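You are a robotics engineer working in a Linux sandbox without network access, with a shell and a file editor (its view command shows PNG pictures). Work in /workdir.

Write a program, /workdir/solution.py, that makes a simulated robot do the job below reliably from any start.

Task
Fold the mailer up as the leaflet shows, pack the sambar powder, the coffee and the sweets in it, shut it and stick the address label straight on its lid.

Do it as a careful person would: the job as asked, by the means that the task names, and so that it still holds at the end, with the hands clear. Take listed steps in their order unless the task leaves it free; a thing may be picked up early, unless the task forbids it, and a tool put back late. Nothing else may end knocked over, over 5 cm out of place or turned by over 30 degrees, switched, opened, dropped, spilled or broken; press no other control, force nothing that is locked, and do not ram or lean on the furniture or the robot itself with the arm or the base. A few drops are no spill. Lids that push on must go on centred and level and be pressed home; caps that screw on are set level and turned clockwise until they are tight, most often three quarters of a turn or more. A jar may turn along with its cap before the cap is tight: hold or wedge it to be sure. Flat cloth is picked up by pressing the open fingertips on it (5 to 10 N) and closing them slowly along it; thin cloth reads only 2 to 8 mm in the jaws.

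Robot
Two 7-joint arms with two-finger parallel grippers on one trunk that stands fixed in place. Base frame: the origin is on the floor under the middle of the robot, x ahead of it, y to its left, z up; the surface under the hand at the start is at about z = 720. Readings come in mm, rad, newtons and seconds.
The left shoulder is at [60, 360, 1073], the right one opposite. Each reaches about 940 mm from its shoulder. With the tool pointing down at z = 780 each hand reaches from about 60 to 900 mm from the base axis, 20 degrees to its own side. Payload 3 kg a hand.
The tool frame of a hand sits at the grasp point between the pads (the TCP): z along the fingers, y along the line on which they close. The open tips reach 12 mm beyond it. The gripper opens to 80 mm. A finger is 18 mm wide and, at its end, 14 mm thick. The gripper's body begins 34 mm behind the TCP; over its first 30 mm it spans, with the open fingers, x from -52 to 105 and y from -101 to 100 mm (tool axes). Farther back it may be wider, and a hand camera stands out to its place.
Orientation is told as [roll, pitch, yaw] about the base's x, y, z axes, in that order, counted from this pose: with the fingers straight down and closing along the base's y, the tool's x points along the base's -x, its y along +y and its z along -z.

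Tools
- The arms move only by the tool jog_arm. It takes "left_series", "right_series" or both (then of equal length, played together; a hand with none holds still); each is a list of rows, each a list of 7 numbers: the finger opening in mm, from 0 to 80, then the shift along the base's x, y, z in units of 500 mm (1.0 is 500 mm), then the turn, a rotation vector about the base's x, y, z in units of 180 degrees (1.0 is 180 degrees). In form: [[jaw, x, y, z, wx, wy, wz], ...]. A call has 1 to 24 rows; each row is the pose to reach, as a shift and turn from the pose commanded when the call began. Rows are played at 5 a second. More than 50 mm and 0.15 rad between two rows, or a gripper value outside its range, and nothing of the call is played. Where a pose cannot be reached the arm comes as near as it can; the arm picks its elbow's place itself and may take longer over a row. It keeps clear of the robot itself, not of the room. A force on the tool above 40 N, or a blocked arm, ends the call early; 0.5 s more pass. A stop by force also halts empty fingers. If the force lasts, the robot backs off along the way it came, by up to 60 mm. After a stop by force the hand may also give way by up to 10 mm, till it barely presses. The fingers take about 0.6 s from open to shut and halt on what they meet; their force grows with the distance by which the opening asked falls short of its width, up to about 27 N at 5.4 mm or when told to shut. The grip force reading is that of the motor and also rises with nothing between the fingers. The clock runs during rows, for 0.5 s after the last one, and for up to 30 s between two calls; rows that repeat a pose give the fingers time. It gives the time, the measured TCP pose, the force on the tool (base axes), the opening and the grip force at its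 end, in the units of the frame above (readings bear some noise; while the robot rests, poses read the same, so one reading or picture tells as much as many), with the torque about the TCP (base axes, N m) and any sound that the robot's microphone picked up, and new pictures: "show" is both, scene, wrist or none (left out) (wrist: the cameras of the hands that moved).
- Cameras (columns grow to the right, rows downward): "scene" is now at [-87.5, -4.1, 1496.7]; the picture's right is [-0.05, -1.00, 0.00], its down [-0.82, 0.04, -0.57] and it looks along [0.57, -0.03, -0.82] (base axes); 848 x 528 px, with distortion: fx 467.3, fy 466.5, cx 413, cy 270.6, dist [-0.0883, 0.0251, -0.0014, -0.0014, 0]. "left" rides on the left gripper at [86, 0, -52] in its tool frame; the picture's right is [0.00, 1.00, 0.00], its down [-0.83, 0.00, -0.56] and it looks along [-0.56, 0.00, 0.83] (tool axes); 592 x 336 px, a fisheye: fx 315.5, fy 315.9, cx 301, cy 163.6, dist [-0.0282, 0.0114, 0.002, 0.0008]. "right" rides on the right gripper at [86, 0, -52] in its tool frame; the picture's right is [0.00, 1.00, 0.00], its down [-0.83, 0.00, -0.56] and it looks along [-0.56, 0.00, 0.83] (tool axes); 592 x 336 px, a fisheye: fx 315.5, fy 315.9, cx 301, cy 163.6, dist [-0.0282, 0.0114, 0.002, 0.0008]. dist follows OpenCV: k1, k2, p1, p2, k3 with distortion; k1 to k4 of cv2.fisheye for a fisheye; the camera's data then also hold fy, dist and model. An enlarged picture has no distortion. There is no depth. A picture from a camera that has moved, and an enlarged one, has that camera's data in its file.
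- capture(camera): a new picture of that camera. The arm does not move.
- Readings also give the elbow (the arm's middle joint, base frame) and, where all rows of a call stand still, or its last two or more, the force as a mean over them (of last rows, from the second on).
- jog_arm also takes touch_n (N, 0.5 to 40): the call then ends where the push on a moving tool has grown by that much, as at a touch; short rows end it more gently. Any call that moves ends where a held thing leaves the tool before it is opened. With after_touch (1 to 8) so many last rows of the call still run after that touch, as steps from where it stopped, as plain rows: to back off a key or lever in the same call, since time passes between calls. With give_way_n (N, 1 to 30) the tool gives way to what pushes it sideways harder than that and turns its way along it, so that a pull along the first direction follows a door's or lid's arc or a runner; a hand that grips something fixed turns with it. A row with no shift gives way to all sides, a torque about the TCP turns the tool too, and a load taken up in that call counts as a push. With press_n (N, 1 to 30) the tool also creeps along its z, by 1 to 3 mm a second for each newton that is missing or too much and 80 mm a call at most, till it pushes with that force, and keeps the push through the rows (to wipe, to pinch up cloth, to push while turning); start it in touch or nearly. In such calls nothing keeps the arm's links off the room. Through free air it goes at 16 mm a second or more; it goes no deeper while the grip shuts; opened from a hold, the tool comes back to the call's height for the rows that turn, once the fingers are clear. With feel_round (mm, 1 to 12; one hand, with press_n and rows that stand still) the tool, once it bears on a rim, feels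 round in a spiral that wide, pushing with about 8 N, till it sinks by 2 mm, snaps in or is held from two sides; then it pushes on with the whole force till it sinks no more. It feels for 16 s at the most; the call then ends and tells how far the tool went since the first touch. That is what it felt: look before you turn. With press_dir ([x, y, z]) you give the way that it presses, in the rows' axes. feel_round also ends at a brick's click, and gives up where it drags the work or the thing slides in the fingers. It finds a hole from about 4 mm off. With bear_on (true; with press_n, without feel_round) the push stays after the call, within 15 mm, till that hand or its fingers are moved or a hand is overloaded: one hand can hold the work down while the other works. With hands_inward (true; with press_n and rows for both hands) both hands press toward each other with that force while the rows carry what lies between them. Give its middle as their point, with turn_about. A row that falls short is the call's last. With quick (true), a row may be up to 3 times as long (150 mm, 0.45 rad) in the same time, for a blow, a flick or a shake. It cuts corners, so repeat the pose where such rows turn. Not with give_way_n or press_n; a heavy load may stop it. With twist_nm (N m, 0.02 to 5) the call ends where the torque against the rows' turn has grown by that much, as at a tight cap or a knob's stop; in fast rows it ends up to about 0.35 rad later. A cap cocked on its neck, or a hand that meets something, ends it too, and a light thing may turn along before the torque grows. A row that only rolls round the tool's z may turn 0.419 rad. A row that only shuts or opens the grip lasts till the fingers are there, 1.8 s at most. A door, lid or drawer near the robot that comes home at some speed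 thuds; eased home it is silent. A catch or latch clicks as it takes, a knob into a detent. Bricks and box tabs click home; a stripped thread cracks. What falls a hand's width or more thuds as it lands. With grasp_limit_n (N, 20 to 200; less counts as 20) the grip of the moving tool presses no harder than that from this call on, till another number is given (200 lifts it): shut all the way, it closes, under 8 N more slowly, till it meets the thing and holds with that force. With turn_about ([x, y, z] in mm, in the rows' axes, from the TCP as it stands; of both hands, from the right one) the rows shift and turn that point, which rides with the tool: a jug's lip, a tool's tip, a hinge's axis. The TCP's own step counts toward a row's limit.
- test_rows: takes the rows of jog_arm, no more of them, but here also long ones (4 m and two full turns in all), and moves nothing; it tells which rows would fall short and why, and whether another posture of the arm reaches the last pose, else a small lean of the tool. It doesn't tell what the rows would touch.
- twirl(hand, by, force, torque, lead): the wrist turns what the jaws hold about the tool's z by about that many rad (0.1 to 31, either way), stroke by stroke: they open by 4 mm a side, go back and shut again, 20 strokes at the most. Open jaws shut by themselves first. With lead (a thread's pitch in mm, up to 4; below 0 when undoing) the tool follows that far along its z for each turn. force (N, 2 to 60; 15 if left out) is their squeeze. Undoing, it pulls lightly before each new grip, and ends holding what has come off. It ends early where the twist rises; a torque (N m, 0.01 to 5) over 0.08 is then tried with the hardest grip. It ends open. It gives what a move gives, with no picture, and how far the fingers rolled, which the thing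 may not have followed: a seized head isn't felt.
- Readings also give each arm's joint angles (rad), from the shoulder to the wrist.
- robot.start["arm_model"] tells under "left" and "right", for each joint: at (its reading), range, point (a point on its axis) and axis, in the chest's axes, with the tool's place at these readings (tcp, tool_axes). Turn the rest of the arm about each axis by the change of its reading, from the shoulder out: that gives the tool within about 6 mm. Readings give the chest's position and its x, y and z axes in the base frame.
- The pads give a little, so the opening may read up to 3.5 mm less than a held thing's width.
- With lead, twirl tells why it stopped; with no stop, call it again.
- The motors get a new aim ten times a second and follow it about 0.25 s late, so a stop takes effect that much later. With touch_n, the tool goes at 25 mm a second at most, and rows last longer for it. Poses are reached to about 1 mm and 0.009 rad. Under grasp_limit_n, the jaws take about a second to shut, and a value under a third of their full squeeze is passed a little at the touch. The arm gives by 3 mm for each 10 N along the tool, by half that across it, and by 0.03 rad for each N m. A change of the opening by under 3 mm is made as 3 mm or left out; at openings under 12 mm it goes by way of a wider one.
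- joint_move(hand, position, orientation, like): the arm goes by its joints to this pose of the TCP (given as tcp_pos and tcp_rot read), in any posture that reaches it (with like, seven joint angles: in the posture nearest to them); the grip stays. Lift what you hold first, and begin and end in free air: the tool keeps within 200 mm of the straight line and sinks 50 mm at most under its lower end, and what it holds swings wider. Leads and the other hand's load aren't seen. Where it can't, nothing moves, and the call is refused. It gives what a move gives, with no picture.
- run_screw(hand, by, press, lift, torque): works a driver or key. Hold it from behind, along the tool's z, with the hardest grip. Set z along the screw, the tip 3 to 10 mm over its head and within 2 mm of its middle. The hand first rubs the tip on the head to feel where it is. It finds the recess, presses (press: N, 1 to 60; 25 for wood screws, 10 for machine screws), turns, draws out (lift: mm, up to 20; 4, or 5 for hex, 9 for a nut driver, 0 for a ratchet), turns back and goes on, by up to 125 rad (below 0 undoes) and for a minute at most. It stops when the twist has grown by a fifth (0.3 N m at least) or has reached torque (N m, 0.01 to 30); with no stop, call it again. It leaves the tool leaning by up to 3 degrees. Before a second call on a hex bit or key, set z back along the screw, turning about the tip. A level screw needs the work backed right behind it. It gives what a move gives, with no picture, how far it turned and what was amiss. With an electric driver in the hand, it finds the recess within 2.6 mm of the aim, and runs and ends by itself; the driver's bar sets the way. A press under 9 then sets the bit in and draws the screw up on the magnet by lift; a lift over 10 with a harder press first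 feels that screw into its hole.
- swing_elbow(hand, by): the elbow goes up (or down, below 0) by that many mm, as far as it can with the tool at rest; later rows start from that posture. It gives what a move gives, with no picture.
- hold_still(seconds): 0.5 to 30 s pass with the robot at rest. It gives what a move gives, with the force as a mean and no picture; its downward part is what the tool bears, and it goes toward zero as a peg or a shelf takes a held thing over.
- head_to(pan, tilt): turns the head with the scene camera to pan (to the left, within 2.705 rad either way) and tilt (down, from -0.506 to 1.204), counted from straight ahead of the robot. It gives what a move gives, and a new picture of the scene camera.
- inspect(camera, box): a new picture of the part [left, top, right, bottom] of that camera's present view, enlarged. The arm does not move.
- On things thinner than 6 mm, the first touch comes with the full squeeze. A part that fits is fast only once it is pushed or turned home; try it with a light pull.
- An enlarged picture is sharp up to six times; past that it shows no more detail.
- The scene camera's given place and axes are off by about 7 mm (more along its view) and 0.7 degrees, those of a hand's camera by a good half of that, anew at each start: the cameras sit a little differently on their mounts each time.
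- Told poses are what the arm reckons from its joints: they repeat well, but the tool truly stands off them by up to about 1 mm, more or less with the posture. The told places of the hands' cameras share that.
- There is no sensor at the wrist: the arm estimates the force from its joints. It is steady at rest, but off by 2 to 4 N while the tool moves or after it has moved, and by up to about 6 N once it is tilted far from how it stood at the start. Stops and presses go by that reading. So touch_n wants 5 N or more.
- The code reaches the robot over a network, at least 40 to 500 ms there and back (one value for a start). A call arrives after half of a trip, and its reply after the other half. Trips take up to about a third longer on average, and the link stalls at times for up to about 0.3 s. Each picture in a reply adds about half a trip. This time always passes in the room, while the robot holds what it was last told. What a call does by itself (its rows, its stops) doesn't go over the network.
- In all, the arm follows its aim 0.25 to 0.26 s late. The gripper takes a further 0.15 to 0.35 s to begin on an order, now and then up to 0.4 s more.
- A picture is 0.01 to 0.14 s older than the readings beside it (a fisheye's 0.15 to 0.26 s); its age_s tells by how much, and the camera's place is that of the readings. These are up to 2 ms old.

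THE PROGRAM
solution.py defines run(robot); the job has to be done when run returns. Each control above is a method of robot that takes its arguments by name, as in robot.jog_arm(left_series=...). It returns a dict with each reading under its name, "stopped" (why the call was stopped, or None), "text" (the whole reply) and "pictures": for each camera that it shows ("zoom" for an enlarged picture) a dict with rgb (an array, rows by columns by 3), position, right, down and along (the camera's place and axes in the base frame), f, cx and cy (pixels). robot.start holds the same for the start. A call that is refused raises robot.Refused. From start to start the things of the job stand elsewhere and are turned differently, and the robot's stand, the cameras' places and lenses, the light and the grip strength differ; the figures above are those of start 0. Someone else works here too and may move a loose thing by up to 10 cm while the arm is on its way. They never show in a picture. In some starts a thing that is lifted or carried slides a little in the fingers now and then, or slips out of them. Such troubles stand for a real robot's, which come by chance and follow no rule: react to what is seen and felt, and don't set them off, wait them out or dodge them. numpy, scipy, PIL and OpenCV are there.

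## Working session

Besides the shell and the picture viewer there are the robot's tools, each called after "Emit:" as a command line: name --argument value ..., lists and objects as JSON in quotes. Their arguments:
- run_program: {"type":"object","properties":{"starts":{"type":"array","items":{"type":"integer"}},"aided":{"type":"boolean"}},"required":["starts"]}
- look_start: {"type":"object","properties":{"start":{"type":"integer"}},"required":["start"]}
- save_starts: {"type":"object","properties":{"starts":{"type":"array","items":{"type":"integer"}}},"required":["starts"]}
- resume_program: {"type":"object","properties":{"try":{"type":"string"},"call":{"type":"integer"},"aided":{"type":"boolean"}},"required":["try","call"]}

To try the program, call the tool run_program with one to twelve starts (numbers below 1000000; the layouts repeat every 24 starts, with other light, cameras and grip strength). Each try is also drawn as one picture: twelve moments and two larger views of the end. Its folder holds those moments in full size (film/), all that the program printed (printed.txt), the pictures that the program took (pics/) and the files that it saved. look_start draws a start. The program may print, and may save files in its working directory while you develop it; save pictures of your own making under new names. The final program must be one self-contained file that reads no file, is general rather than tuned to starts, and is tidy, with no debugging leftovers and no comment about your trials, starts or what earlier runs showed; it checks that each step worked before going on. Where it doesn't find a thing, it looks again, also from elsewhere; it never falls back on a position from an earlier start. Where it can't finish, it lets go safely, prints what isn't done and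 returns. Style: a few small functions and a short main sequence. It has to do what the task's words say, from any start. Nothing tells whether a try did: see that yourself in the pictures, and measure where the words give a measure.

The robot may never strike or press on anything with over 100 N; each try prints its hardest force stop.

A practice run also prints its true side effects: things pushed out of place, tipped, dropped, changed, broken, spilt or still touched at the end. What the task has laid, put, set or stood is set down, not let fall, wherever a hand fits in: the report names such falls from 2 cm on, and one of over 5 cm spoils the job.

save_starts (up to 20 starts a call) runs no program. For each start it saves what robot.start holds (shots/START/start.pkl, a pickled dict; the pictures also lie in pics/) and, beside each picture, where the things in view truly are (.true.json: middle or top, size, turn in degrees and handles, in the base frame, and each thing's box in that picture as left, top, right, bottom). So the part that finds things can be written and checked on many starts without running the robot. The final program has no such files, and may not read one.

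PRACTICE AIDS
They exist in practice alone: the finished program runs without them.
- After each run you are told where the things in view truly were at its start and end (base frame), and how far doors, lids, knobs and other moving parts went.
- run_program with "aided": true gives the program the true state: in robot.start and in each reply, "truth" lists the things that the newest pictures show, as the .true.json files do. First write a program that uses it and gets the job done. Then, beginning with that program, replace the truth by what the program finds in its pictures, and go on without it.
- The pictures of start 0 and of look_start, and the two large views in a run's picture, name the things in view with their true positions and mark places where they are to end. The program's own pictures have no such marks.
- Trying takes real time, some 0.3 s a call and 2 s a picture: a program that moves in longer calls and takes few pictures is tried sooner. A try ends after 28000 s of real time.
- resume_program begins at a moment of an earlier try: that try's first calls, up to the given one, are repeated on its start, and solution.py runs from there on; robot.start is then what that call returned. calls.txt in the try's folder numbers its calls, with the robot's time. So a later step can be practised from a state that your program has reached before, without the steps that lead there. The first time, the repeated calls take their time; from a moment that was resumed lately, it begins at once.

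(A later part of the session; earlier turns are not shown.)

View /workdir/v/a.png

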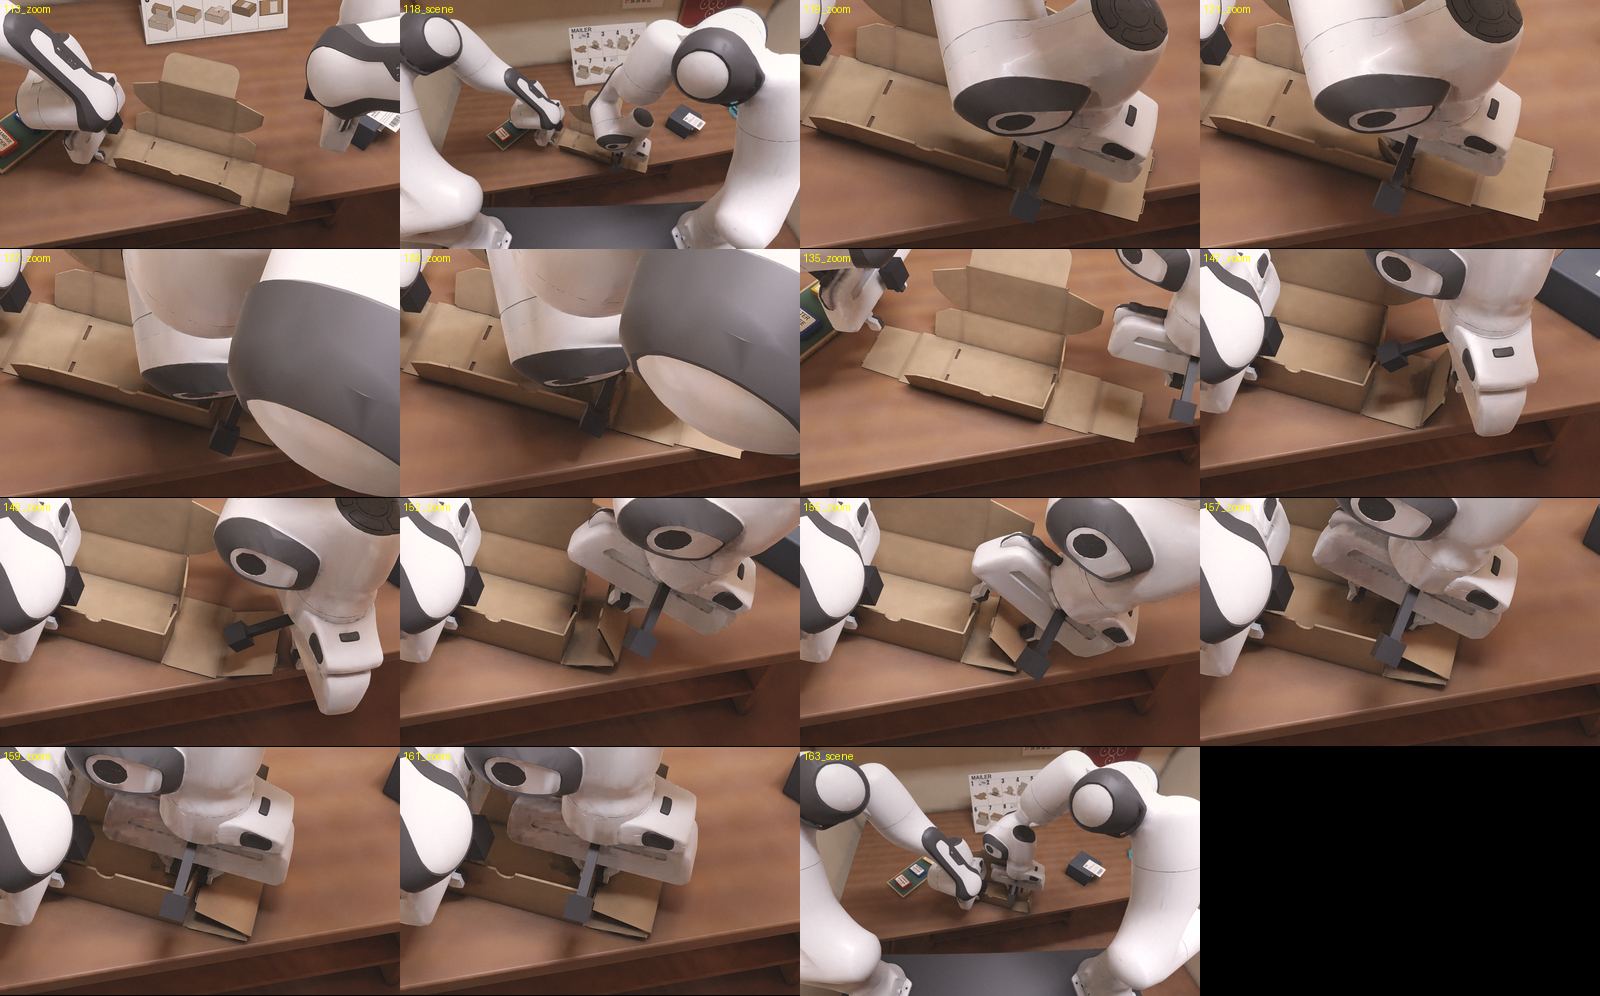

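```bash
cd /workdir; ls; cat lib0.py; cat x0.py x1.py x2.py; cat e18.py; cat mk.py; cat lg
```

```text
e.py
e1.py
e10.py
e11.py
e12.py
e13.py
e14.py
e15.py
e16.py
e17.py
e18.py
e2.py
e3.py
e4.py
e5.py
e6.py
e7.py
e8.py
e9.py
lg
lib0.py
log.txt
mk.py
mv.py
pics
runs
shots
solution.py
start0
tools.py
top.py
v
x0.py
x1.py
x2.py
import numpy as np, json, cv2
from scipy.spatial.transform import Rotation as Rot
RESUME=None
LOG=open('log.txt','w')
def log(*a):
    print(*a,file=LOG,flush=True)
DOWN=np.diag([-1.,1.,-1.])
def unit(a):
    a=np.asarray(a,float); return a/np.linalg.norm(a)
def axes(z,x):
    z=unit(z); x=np.asarray(x,float); x=unit(x-z*(x@z)); return np.column_stack([x,np.cross(z,x),z])
def rot(axis,deg): return Rot.from_rotvec(unit(axis)*np.radians(deg)).as_matrix()
def split(h,p,R):
    """swing vector and twist (unwrapped into the wrist's range) of a tool orientation"""
    z=R[:,2]; c=np.cross([0,0,-1.],z); n=np.linalg.norm(c)
    sw=c/n*np.arctan2(n,-z[2]) if n>1e-9 else np.zeros(3)
    Q=Rot.from_rotvec(-sw).as_matrix()@R@DOWN
    sg=1 if h=='left' else -1
    w=p-207*z
    mid=np.arctan2(w[1]-360*sg,w[0]-60)-sg*np.pi/4
    return np.r_[sw,(np.arctan2(Q[1,0],Q[0,0])-mid+np.pi)%(2*np.pi)-np.pi+mid]
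def join(a): return (Rot.from_rotvec(a[:3])*Rot.from_rotvec([0,0,a[3]])).as_matrix()@DOWN
class Frame:
    def __init__(s,x,y,yaw,z=720.):
        s.o=np.array([x,y,z],float); s.yaw=yaw; s.R=rot([0,0,1],yaw)
    def p(s,*q): return s.o+s.R@np.array(q if len(q)==3 else q[0],float)
    def inv(s,p): return s.R.T@(np.asarray(p,float)-s.o)
class Bot:
    def __init__(s,robot):
        s.r=robot; s.last=robot.start; s.cmd={}; s.n=0; s.M=None; s.verbose=True; s.parts={}
        for h in('left','right'):
            s.sync(h); s.cmd[h][2]=float(np.clip(s.last[h+'_finger_gap'],0,80))
        s.states={}
        if RESUME:
            s.n=RESUME['n']
            for h in('left','right'): s.cmd[h]=[np.array(RESUME[h][0]),np.array(RESUME[h][1]),RESUME[h][2]]
            if RESUME.get('M'): s.M=Frame(*RESUME['M'])
    def save(s):
        st={h:[s.cmd[h][0].tolist(),s.cmd[h][1].tolist(),float(s.cmd[h][2])] for h in s.cmd}
        st['n']=s.n; st['M']=[s.M.o[0],s.M.o[1],s.M.yaw] if s.M else None
        st['q']={h:list(s.last[h+'_joint angles']) for h in s.cmd}; st['elbow']={h:list(s.last[h+'_elbow']) for h in s.cmd}
        with open('states.txt','a') as f: print(json.dumps(st),file=f)
    def pose(s,h):
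        return np.array(s.last[h+'_tcp_pos'],float),Rot.from_euler('xyz',s.last[h+'_tcp_rot']).as_matrix()@DOWN
    def sync(s,h):
        p,R=s.pose(h); j=s.cmd[h][2] if h in s.cmd else 80; s.cmd[h]=[p,R,j]
    def note(s,r):
        s.n+=1
        if 'left_tcp_pos' in r: s.last=r
        for t in r.get('truth') or []: s.parts[t['name']]=t
        return r
    def rep(s,tag,hands=('left','right')):
        o=f"[{s.n}] {tag}: t={s.last['t']}"
        for h in hands:
            p,R=s.pose(h); f=np.array(s.last[h+'_force'])
            e=p-s.cmd[h][0]
            if s.M: p=s.M.inv(p); f=s.M.R.T@f; e=s.M.R.T@e
            ea=np.degrees(Rot.from_matrix(R@s.cmd[h][1].T).magnitude())
            fm=lambda a,n=0:' '.join(f'{x:.{n}f}' for x in a)
            o+=f" |{h[0]} p({fm(p)}) e({fm(e,1)}) F({fm(f,1)}) g{s.last[h+'_finger_gap']:.1f}"
        if s.last.get('stopped'): o+=' STOP '+str(s.last['stopped']).split(';')[0].replace('stopped in ','').replace('the force on the tool ','')[:90]
        std=('stopped in','stops so far','t:','left_','right_','left joints','right joints','chest','head')
        extra=[l for l in s.last['text'].split('\n') if not l.startswith(std)]
        if extra: o+=' || '+' / '.join(extra).replace('hand out of reach, approached as far as the arm can','SHORT')[:200]
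        log(o)
    def go(s,left=None,right=None,step=40.,turn=0.14,tag='',strict=True,**kw):
        """left/right: lists of (p,R,jaw) waypoints, None entries keep the value; equal length if both"""
        paths={h:(w if isinstance(w,list) else [w]) for h,w in(('left',left),('right',right)) if w is not None}
        n=max(len(w) for w in paths.values())
        cur={h:list(s.cmd[h]) for h in paths}; rows={h:[] for h in paths}
        for i in range(n):
            tgt={}; k=1; ends={}
            for h,w in paths.items():
                t=list(w[min(i,len(w)-1)])+[None]*3
                t=[cur[h][j] if t[j] is None else t[j] for j in range(3)]; t[0]=np.asarray(t[0],float); tgt[h]=t
                a=Rot.from_matrix(t[1]@cur[h][1].T).magnitude()
                ends[h]=None
                if a>0.8:
                    ends[h]=(split(h,*cur[h][:2]),split(h,*t[:2])); d=ends[h][1]-ends[h][0]
                    a=np.hypot(np.linalg.norm(d[:3]),d[3])*1.0+0.35*min(np.linalg.norm(d[:3]),abs(d[3]))
                k=max(k,int(np.ceil(np.linalg.norm(t[0]-cur[h][0])/step-1e-6)),int(np.ceil(a/turn-1e-6)))
            for h,t in tgt.items():
                rv=Rot.from_matrix(t[1]@cur[h][1].T).as_rotvec()
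                for j in range(1,k+1):
                    f=j/k
                    rows[h].append([cur[h][0]+f*(t[0]-cur[h][0]),Rot.from_rotvec(rv*f).as_matrix()@cur[h][1] if ends[h] is None else join(ends[h][0]*(1-f)+ends[h][1]*f),cur[h][2]+f*(t[2]-cur[h][2])])
                cur[h]=t
        N=len(next(iter(rows.values()))); per=int(np.ceil(N/np.ceil(N/21)))
        show=kw.pop('show',None)
        for a in range(0,N,per):
            args={}
            for h in rows:
                p0,R0,_=s.cmd[h]
                args[h+'_series']=[[float(np.clip(j,0,80)),*map(float,(p-p0)/500),*map(float,Rot.from_matrix(R@R0.T).as_rotvec()/np.pi)] for p,R,j in rows[h][a:a+per]]
            if show and a+per>=N: args['show']=show
            r=s.note(s.r.jog_arm(**args,**kw))
            for h in rows:
                s.cmd[h]=list(rows[h][a:a+per][-1])
            if r['stopped'] or 'out of reach' in r['text']:
                for h in rows: s.sync(h)
                s.save(); break
            s.save()
        if s.verbose and (tag or r["stopped"] or "out of reach" in r["text"]): s.rep(tag)
        if strict and ('out of reach' in r['text'] or 'blocked' in str(r['stopped']) or 'passed its limit' in str(r['stopped'])):
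            s.shot(); raise SystemExit
        return r
    def zoom(s,P,half=60,cam='scene'):
        if not hasattr(s,'cam'):
            s.cam=s.r.start['pictures'].get('scene') or s.shot()['pictures']['scene']
        pic=s.cam
        d=np.asarray(P,float)-pic['position']; z=d@pic['along']
        c=np.array([pic['f']*(d@pic['right'])/z+pic['cx'],pic['f']*(d@pic['down'])/z+pic['cy']])
        box=[max(0,c[0]-half*1.6),max(0,c[1]-half),min(848,c[0]+half*1.6),min(528,c[1]+half)]
        r=s.note(s.r.inspect(camera=cam,box=[int(b) for b in box])); s.angles(r); return r
    def shot(s,cam='scene'):
        r=s.note(s.r.capture(camera=cam)); s.angles(r); return r
    def angles(s,r):
        s.save()
        T=r.get('truth') or []
        ab=lambda n:''.join(w[0] for w in n.split()[1:]).upper() if len(n.split())>2 and 'tuck' not in n else n.split()[1]
        o=sorted(f"{ab(t['name'])}={t['now']:.0f}" for t in T if 'now' in t and (abs(t['now'])>0.6 or ab(t['name']) in getattr(s,'watch',())))
        o+=[f"{t['name']} {t['centre']} yaw {t['yaw']} tilt {t['tilt']}" for t in T if t['name'] in('mailer',)]
        log(f'   [{s.n}] truth:',', '.join(o))
def truth_frame(r):
    t=[t for t in r['truth'] if t['name']=='mailer'][0]
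    return Frame(t['centre'][0],t['centre'][1],t['yaw'])
class Ex(Bot):
    """experiment helpers in the mailer frame"""
    def T(s,u,v,z,R,j=0,off=(0,0,12.4)):
        R=s.M.R@R
        return (s.M.p(u,v,z)-R@np.array(off,float),R,j)
    def peek(s,u=0,v=0,half=60): return s.zoom(s.M.p(u,v,30),half)

def lean(d,a,roll=0):
    """tool whose top leans by a degrees toward the horizontal direction d, camera on the other side"""
    d=unit([d[0],d[1],0]); t=np.radians(a); up=np.array([0,0,1.])
    return axes(-np.sin(t)*d-np.cos(t)*up,-np.cos(t)*d+np.sin(t)*up)@rot([1,0,0],roll)
def tips(j):
    return np.array([[x,s*(j/2+y),12.4] for x in(-9,9) for s in(-1,1) for y in(0,13.5)])
def low(R,j):
    """tool-frame offset straight below the tip centre, at the height of the lowest tip corner"""
    c=np.array([0,0,12.4]); z=((tips(j)-c)@R.T)[:,2].min()
    return c+R.T@np.array([0,0,z])

def run(robot):
    try: main(robot)
    except SystemExit: print('aborted')
Z=np.array([0,0,1.])
Rz=lambda a:rot([0,0,1],a)
R0=lean([0,1],0)
def tilt(d,a,R=R0):
    """R with its top leaning by a degrees toward the horizontal direction d"""
    return rot([-d[1],d[0],0],a)@R
def corner(R,d,j=0):
    """the tip corner that leads when moving against d"""
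    P=np.array([[x,y*(j/2+13.5),12.4] for x in(-9,9) for y in(-1,1)])
    k=(P@R.T)@np.array([d[0],d[1],0.]); return P[k<k.min()+0.01].mean(0)
def edge(b,H,d,a,r,R,off,j=0,back=0):
    """waypoint with the tool point off on the outer face of a flap hinged at H, turned up by a"""
    t=np.radians(a); d=np.array([d[0],d[1],0.]); e=d*np.cos(t)+Z*np.sin(t); n=d*np.sin(t)-Z*np.cos(t)
    return b.T(*(np.array([H[0],H[1],1.5])+r*e+(1.5+back)*n),R,j,off)
def still(b,h,n=5): return {h:[(None,None,None)]*n}
def press(b,h,u,v,R,j,z=3,depth=6,top=50,slow=4):
    o=low(R,j)
    b.go(**{h:b.T(u,v,z+top,R,j,o)})
    b.go(**{h:b.T(u,v,z+slow,R,j,o)},step=15)
    b.go(**{h:b.T(u,v,z-depth,R,j,o)},step=1.5,tag='press')
def lift(b,h,dz=60):
    b.go(**{h:[(b.cmd[h][0]+[0,0,k],None,None) for k in(4,8,12,dz)]})
def pry(b,h,H,d,L,top,R,pre=3.5,slide=6,rate=4,bow=0):
    E=corner(R,d); H=np.array(H,float); d=np.array(d,float)
    b.go(**{h:edge(b,H,d,0,L+8,R,E,back=-50)})
    b.go(**{h:edge(b,H,d,0,L+8,R,E,back=-3)},step=15)
    b.go(**{h:edge(b,H,d,0,L+8,R,E,back=0.3)},step=1.5)
    b.go(**{h:edge(b,H-d*slide*0.4,d,0,L-pre,R,E,back=0.3)},step=1.5,tag='preload')
    A=np.linspace(0,top,int(np.radians(top)*L/rate)+1)[1:]
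    b.go(**{h:[edge(b,H-d*slide*(0.4+0.6*min(1,a/top*2)),d,a,L-pre-bow*a/top,R,E) for a in A]},tag='lifted')
    if bow: b.peek(0,100,100)
    b.go(**{h:[edge(b,H,d,top,L+k,R,E) for k in(-4,0,4,8,25)]})
def frame(b,r):
    b.M=truth_frame(r); return b.M
def between(A,B,f): 
    d=(B.yaw-A.yaw+180)%360-180
    return Frame(*(A.o+f*(B.o-A.o))[:2],A.yaw+f*d)
def drag(b,goal):
    R=Rz(25)@R0; T=b.T; S={'left':-115,'right':115}
    both=lambda z:{h:T(u,0,z,R) for h,u in S.items()}
    b.go(**both(200)); b.go(**both(8),step=25); b.go(**both(-1),step=1.5,tag='down')
    A=b.M; n=int(max(np.linalg.norm(goal.o-A.o)/10,abs(goal.yaw-A.yaw)/3))+1; W={'left':[],'right':[]}
    for k in range(1,n+1):
        b.M=between(A,goal,k/n)
        for h,w in both(-1).items(): W[h].append(w)
    b.go(**W,tag='dragged')
    b.go(**{h:[both(z)[h] for z in(3,7,12,40)] for h in S})
def pinch(b,h,u,R=None):
    R=Rz(90 if h=='right' else -90)@R0 if R is None else R
    b.go(**{h:b.T(u,-58,120,R,50)}); b.go(**{h:b.T(u,-56,42,R,50)},step=15)
    b.go(**{h:[b.T(u,-55,42,R,j) for j in(30,15,0,0,0)]},tag='pinched')
def slide(b,h,goal):
    A=b.M; p,R,j=b.cmd[h]; p=A.inv(p); R=A.R.T@R
    n=int(max(np.linalg.norm(goal.o-A.o)/15,abs(goal.yaw-A.yaw)/4))+1; W=[]
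    for k in range(1,n+1):
        b.M=between(A,goal,k/n); W.append((b.M.p(p),b.M.R@R,j))
    b.go(**{h:W},tag='slid')
def unpinch(b,h):
    b.go(**{h:[(None,None,j) for j in(20,45,45,45)]}); b.go(**{h:(b.cmd[h][0]+[0,0,80],None,None)})
def sweep(b,h,H,d,L,a0,top,ln,hold=30):
    E=corner(R0,d)
    arc=lambda a,r=L-18:edge(b,H,d,a,r,tilt(d,ln(a)),E)
    k=np.degrees(18/L)
    b.go(**{h:[arc(max(a0-k,8),L+25),arc(max(a0-k,8),L+4)]},step=20)
    st=min(5,np.degrees(12/L))
    b.go(**{h:[arc(a0-k+2*k*f,L+4-22*f) for f in np.linspace(0.15,1,7)]+[arc(a) for a in np.arange(a0+k+st,top-4,st)]+[arc(top-3),arc(top)]},tag='swept')
    b.peek(0,0,100)
    b.note(b.r.hold_still(seconds=hold))
    b.go(**{h:[arc(a) for a in np.arange(top-5,64,-7)]})
def finger_pts(up,j=0):
    return np.array([[x,y*(j/2+13.5+0.31*k),12.4-k] for x in(-9,9) for y in(-1,1) for k in(0,up)])
def peg(b,H,d,a,r,R,up=0,j=0,back=0):
    """waypoint at which the fingers, up to `up` mm from their tips, touch the flap's outer face"""
    t=np.radians(a); n=np.array([d[0],d[1],0.])*np.sin(t)-Z*np.cos(t); c=np.array([0,0,12.4])
    return edge(b,H,d,a,r,R,c,j,back-((finger_pts(up,j)-c)@R.T@n).min())
def ramp(b,H,d,L,a,ln,ov,R=R0,out=0):
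    """fingers leaning ln outward carry the flap's end at angle a, their tips ov mm down from it"""
    d3=np.array([d[0],d[1],0.]); R=tilt(d,ln,R); t=np.radians(max(a,90-ln))
    p,R,j=edge(b,H,d,a,L,R,corner(tilt(d,-ln,R),d))
    return p+b.M.R@(d3*out-ov*(d3*np.cos(t)+Z*np.sin(t))),R,j
def touch(b,H,d,L,a,R,ov,out=0):
    """closed fingers' leading edge on the flap's outer side, reaching ov past its edge"""
    d3=np.array([d[0],d[1],0.]); t=np.radians(a)
    e=d3*np.cos(t)+Z*np.sin(t); n=d3*np.sin(t)-Z*np.cos(t)
    C=np.array([[x,y*13.5,12.4] for x in(-9,9) for y in(-1,1)])
    m=n if a>80 else d3
    k=(C@R.T)@m; c=C[k<k.min()+0.01].mean(0)
    up=R@unit([0,0.31*np.sign(c[1]),-1])
    way=up if up@n<0 else e
    P=np.array([H[0],H[1],1.5])+L*e+1.5*n-ov*way+d3*out
    return b.T(*P,R,0,c)
def zipgo(b,plans,**kw):
    return b.go(**plans,**kw)
def crease(b,flaps,L,top,ln,lift=65,slide=3,pre=3.5,ov=15,rest=27):
    """flaps: {hand:(H,d,R)}"""
    def each(f): return {h:f(np.array(H,float),np.array(d,float),R,corner(R,d)) for h,(H,d,R) in flaps.items()}
    b.go(**each(lambda H,d,R,E:edge(b,H,d,0,L+8,R,E,back=-60)))
    b.go(**each(lambda H,d,R,E:edge(b,H,d,0,L+8,R,E,back=-3)),step=15)
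    b.go(**each(lambda H,d,R,E:[edge(b,H,d,0,L+8,R,E,back=0.3),edge(b,H-d*slide*0.4,d,0,L-pre,R,E,back=0.3)]),step=1.5,tag='preload')
    A=np.linspace(0,lift,int(np.radians(lift)*L/4)+1)[1:]
    b.go(**each(lambda H,d,R,E:[edge(b,H-d*slide*(0.4+0.6*min(1,a/lift*2)),d,a,L-pre,R,E) for a in A]),tag='lifted')
    b.go(**each(lambda H,d,R,E:[edge(b,H,d,lift,L+k,R,E) for k in(-4,0,4,10)]+[touch(b,H,d,L,rest,tilt(d,10,R),-35,14),touch(b,H,d,L,rest,tilt(d,10,R),ov,14)]),step=15)
    b.peek(0,200,70)
    arc=lambda a,out=0:each(lambda H,d,R,E:touch(b,H-d*slide,d,L,a,tilt(d,ln(a),R),ov,out))
    W=[arc(rest,o) for o in(8,4,1,-1)]+[arc(a,-max(0,2-(a-rest)/20)) for a in np.linspace(rest,top,int((top-rest)/6)+1)[1:]]
    b.go(**{h:[w[h] for w in W] for h in flaps},tag='swept')
    return arc
def arcs(b,arc,A,**kw):
    W=[arc(a) for a in A]; return b.go(**{h:[w[h] for w in W] for h in W[0]},**kw)
def chain(b,u,th,ph,t,j=0,r=24):
    e=lambda a:np.array([0,np.cos(np.radians(a)),np.sin(np.radians(a))])
    P=np.array([u,54,1.5])+68.3*e(th)+104.5*e(th+ph)+r*e(th+ph+t)
    return b.T(*P,tilt((0,1),90-th-ph-t,Rz(90)@R0),j)
def dense(K,step=5):
    K=np.array(K,float); W=[]
    for a,c in zip(K,K[1:]):
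        n=int(np.abs(c-a).max()/step)+1; W+=[a+(c-a)*k/n for k in range(1,n+1)]
    return W
def wings(b):
    T=b.T
    arc=crease(b,{'right':((81.3,184),(1,0),Rz(110)@R0),'left':((-81.3,184),(-1,0),Rz(-70)@R0)},61.7,158,lambda a:np.interp(a,[50,110],[10,25]),slide=0,pre=3)
    b.peek(0,200,70)
    b.note(b.r.hold_still(seconds=20))
    arcs(b,arc,np.arange(150,70,-8))
    b.go(right=T(220,200,150,Rz(110)@R0),left=T(-220,200,150,Rz(-70)@R0))
def backwall(b,t0=88,back=-100):
    T=b.T; u=-15
    press(b,'left',-165,0,tilt((-1,0),15,Rz(-90)@R0),70,depth=9,top=120)
    b.go(right=chain(b,u,0,0,t0,50,r=110)); b.go(right=chain(b,u,0,0,t0,50),step=15)
    b.go(right=[chain(b,u,0,0,t0,j) for j in(30,15,0,0,0)],tag='pinched')
    b.go(right=[chain(b,u,*k) for k in dense([(0,0,t0),(0,0,t0-22),(15,-24,t0-18),(30,-40,t0-13)],4)],tag='tent')
    b.peek(0,100,90)
    b.go(right=[chain(b,u,*k) for k in dense([(30,-40,t0-13),(50,-50,80),(80,back*0.65,80)])],tag='80')
    b.peek(0,100,90)
    b.go(right=[chain(b,u,*k) for k in dense([(80,back*0.65,80),(138,back,80)])],tag='138')
    b.peek(0,100,90)
    b.note(b.r.hold_still(seconds=25))
    b.go(right=[chain(b,u,*k) for k in dense([(138,back,80),(82,back*0.55,85)],7)],tag='82')
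    b.go(right=[(None,None,j) for j in(15,30,30,30)]+[chain(b,u,82,back*0.55,85,30,r=100)])
def hook(b,u,th,ph,t,l,ov,j=70,out=0):
    """open jaws leaning l outward, the rear finger's inner side on the tuck's edge"""
    e=lambda a:np.array([0,np.cos(np.radians(a)),np.sin(np.radians(a))])
    P=np.array([u,54+out,1.5])+68.3*e(th)+104.5*e(th+ph)+64.2*e(th+ph+t)
    return b.T(*P,tilt((0,1),l,Rz(90)@R0),j,(0,-j/2,12.4-ov))
HAND={1:'right',-1:'left'}
def ear(b,sg,end,w,hold=8):
    """sg: side (+1 right), end: +1 back, -1 front; w: the wall's angle"""
    h=HAND[sg]; t=np.radians(w); e=np.array([0,end*np.cos(t),np.sin(t)]); m=np.array([0,-end*np.sin(t),np.cos(t)])
    R=tilt((sg,0),12,tilt((0,-1),20 if end>0 else 5))
    C=np.array([[x,y*13.5,12.4] for x in(-9,9) for y in(-1,1)]); c=C[np.argmin((C@R.T)@(m+[sg,0,0]))]
    def at(u,off,up=0):
        P=np.array([sg*u,end*54,1.5])+off*m; P=P+e*(34-P[2])/e[2]+[0,0,up]
        return b.T(*P,R,0,c)
    start=-3 if end>0 else -9
    b.go(**{h:[at(165,start-4*0,70),at(155,start)]},step=25)
    W=[at(u,start) for u in(150,146,143,141,139.5,138.5)]
    for psi,dl in((6,0),(12,0),(20,0),(30,0),(40,2),(50,5),(60,9),(70,12),(80,14),(90,16)):
        a=np.radians(psi); W.append(at(90+49*np.cos(a)+1.5*np.sin(a)-(1 if psi<50 else 0),49*np.sin(a)+start-dl))
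    b.go(**{h:W},tag='ear 90'); b.peek(sg*60,0,70)
    b.go(**{h:[at(u,o) for u,o in((85,23),(78,22),(71,22),(65,21),(60,21),(56,20))]},tag='ear over'); b.peek(sg*60,0,70)
    b.note(b.r.hold_still(seconds=hold))
    b.go(**{h:[at(65,27),at(80,34),at(95,36),at(108,36),at(112,36,50)]},step=15)
def e2(a): return np.array([np.cos(np.radians(a)),np.sin(np.radians(a))])
def rolled(b,sg,al,be,l,r,j,yaw=0,v=-6):
    """inner finger's tip on the inner wall, r from its hinge"""
    B=np.array([93,1.5])+69*e2(al)+7*e2(al+be/2); D=al+be
    R=tilt((sg,0),l,Rz(-sg*yaw)@R0); n=e2(D-90); n3=np.array([sg*n[0],0,n[1]])
    s=np.sign(R[0,1])*-sg
    C=np.array([[x,s*(j/2+y),12.4] for x in(-9,9) for y in(0,13.5)]+([[x,-s*13.5,12.4] for x in(-9,9)] if j<1 else []))
    k=(C@R.T)@n3; c=C[k<k.min()+0.01].mean(0)
    up=R@unit([0,0.31*np.sign(c[1])*(abs(c[1])>j/2+1),-1])
    P=B+68*e2(D)+1.5*n; P=np.array([sg*P[0],0,P[1]]); e=e2(D)
    P=P-(68-r)*(up if up@n3<0 and D<100 else np.array([sg*e[0],0,e[1]]))
    p,Rw,_=b.T(*P,R,j,c)
    return p+b.M.R[:,1]*(v-b.M.inv(p)[1]),Rw,j
def gap(al,be,l,r):
    """opening at which the outer finger lies on the outer wall while the inner one is at r"""
    D=al+be; P=np.array([93,1.5])+69*e2(al)+7*e2(al+be/2)+r*e2(D)+1.5*e2(D-90); n=e2(al-90)
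    return (1.5-(P-[93,1.5])@n)/(e2(-l)@n)
def grab_front(b,h,u,w=82):
    sg=1 if h=='right' else -1
    R=tilt((sg,0),15,Rz(90*sg)@R0); v=-54-45*np.cos(np.radians(w))*0.5
    b.go(**{h:b.T(u+sg*15,v,120,R,50)}); b.go(**{h:b.T(u,v,38,R,50)},step=15)
    b.go(**{h:[b.T(u,v+2,38,R,j) for j in(30,15,0,0,0)]})
    b.go(**{h:b.T(u,v+2,35,R,0)},step=1.5,tag='grabbed')
def side(b,sg):
    h=HAND[sg]; d=np.array([sg,0.]); H=np.array([sg*165.,-6]); R=Rz(-sg*65)@R0; E=corner(R,d); L=72
    b.go(**{h:edge(b,H,d,0,L+10,R,E,back=-70)}); b.go(**{h:edge(b,H,d,0,L+10,R,E,back=-3)},step=15)
    b.go(**{h:[edge(b,H,d,0,L+10,R,E,back=0.3),edge(b,H-d,d,0,L-3.5,R,E,back=0.3)]},step=1.5,tag='preload')
    b.go(**{h:[edge(b,H-d*(1+min(1,a/35)),d,a,L-3.5,R,E) for a in np.arange(3,73,3.)]},tag='lifted'); b.peek(sg*120,0,80)
    b.go(**{h:[edge(b,H,d,72,L+k,R,E) for k in(-4,0,4,10)]+[b.T(sg*258,-6,65,R,0),b.T(sg*258,-6,14,R,0)]},step=15); b.peek(sg*120,0,80)
    K=[(0,24,10,53,0,65),(0,28,10,53,0,65),(3,50,10,53,0,65),(20,60,15,50,0,50),(42,70,25,46,0,0)]
    b.go(**{h:[rolled(b,sg,*k) for k in dense(K,5)]},step=6,tag='ramped'); b.peek(sg*120,0,80)
    b.go(**{h:[rolled(b,sg,*k) for k in dense([K[-1],(50,85,32,45,70,0),(52,105,40,43,75,0)],6)]},tag='opened'); b.peek(sg*120,0,80)
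    K=[(52,105,40,43),(70,102,35,43),(89,105,20,43)]
    G=lambda k:rolled(b,sg,*k,gap(*k))
    b.go(**{h:[rolled(b,sg,*K[0],j) for j in np.linspace(75,gap(*K[0]),5)]+[G(k) for k in dense(K,4)]},tag='upright'); b.peek(sg*90,0,70)
    b.go(**{h:[G(k) for k in dense([K[-1],(90,135,8,43),(90,160,2,42)],5)]},tag='160'); b.peek(sg*90,0,70)
    b.go(**{h:[b.T(sg*89.5,-6,31,R0,j) for j in(20,15,12,8,4,0,0,0)]},tag='shut'); b.peek(sg*90,0,70)
    b.go(**{h:[(None,None,j) for j in(15,30,40,40)]+[b.T(sg*89.5,-6,110,R0,40)]},step=20,tag='off')
def main(robot):
    b=Ex(robot); T=b.T; b.watch=['BW','lid','tuck']
    b.go(right=T(200,-60,140,R0))
    ear(b,1,-1,82); ear(b,1,1,75)
    b.go(right=T(260,-20,150,R0))
    lift(b,'left',130)
    frame(b,b.peek(0,0,100))
    grab_front(b,'left',-55)
    side(b,1)
    b.go(right=T(260,-20,150,R0)); b.peek(40,0,60)
import sys,glob,json
lib=open('/workdir/lib0.py').read(); e=open(sys.argv[1]).read()
if len(sys.argv)>2:
    d=glob.glob('/workdir/runs/'+sys.argv[2]+'*')[0]; n=int(sys.argv[3])
    S=[json.loads(l) for l in open(glob.glob(d+'/**/states.txt',recursive=True)[0])]
    st=[s for s in S if s['n']<=n][-1]; st['n']=n
    lib=lib.replace('RESUME=None','RESUME='+repr(st))
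open('/workdir/solution.py','w').write(lib+e)
#!/bin/bash
d=$(ls -dt /workdir/runs/* | head -1); f=$(find $d -name log.txt | head -1); cat $f
```

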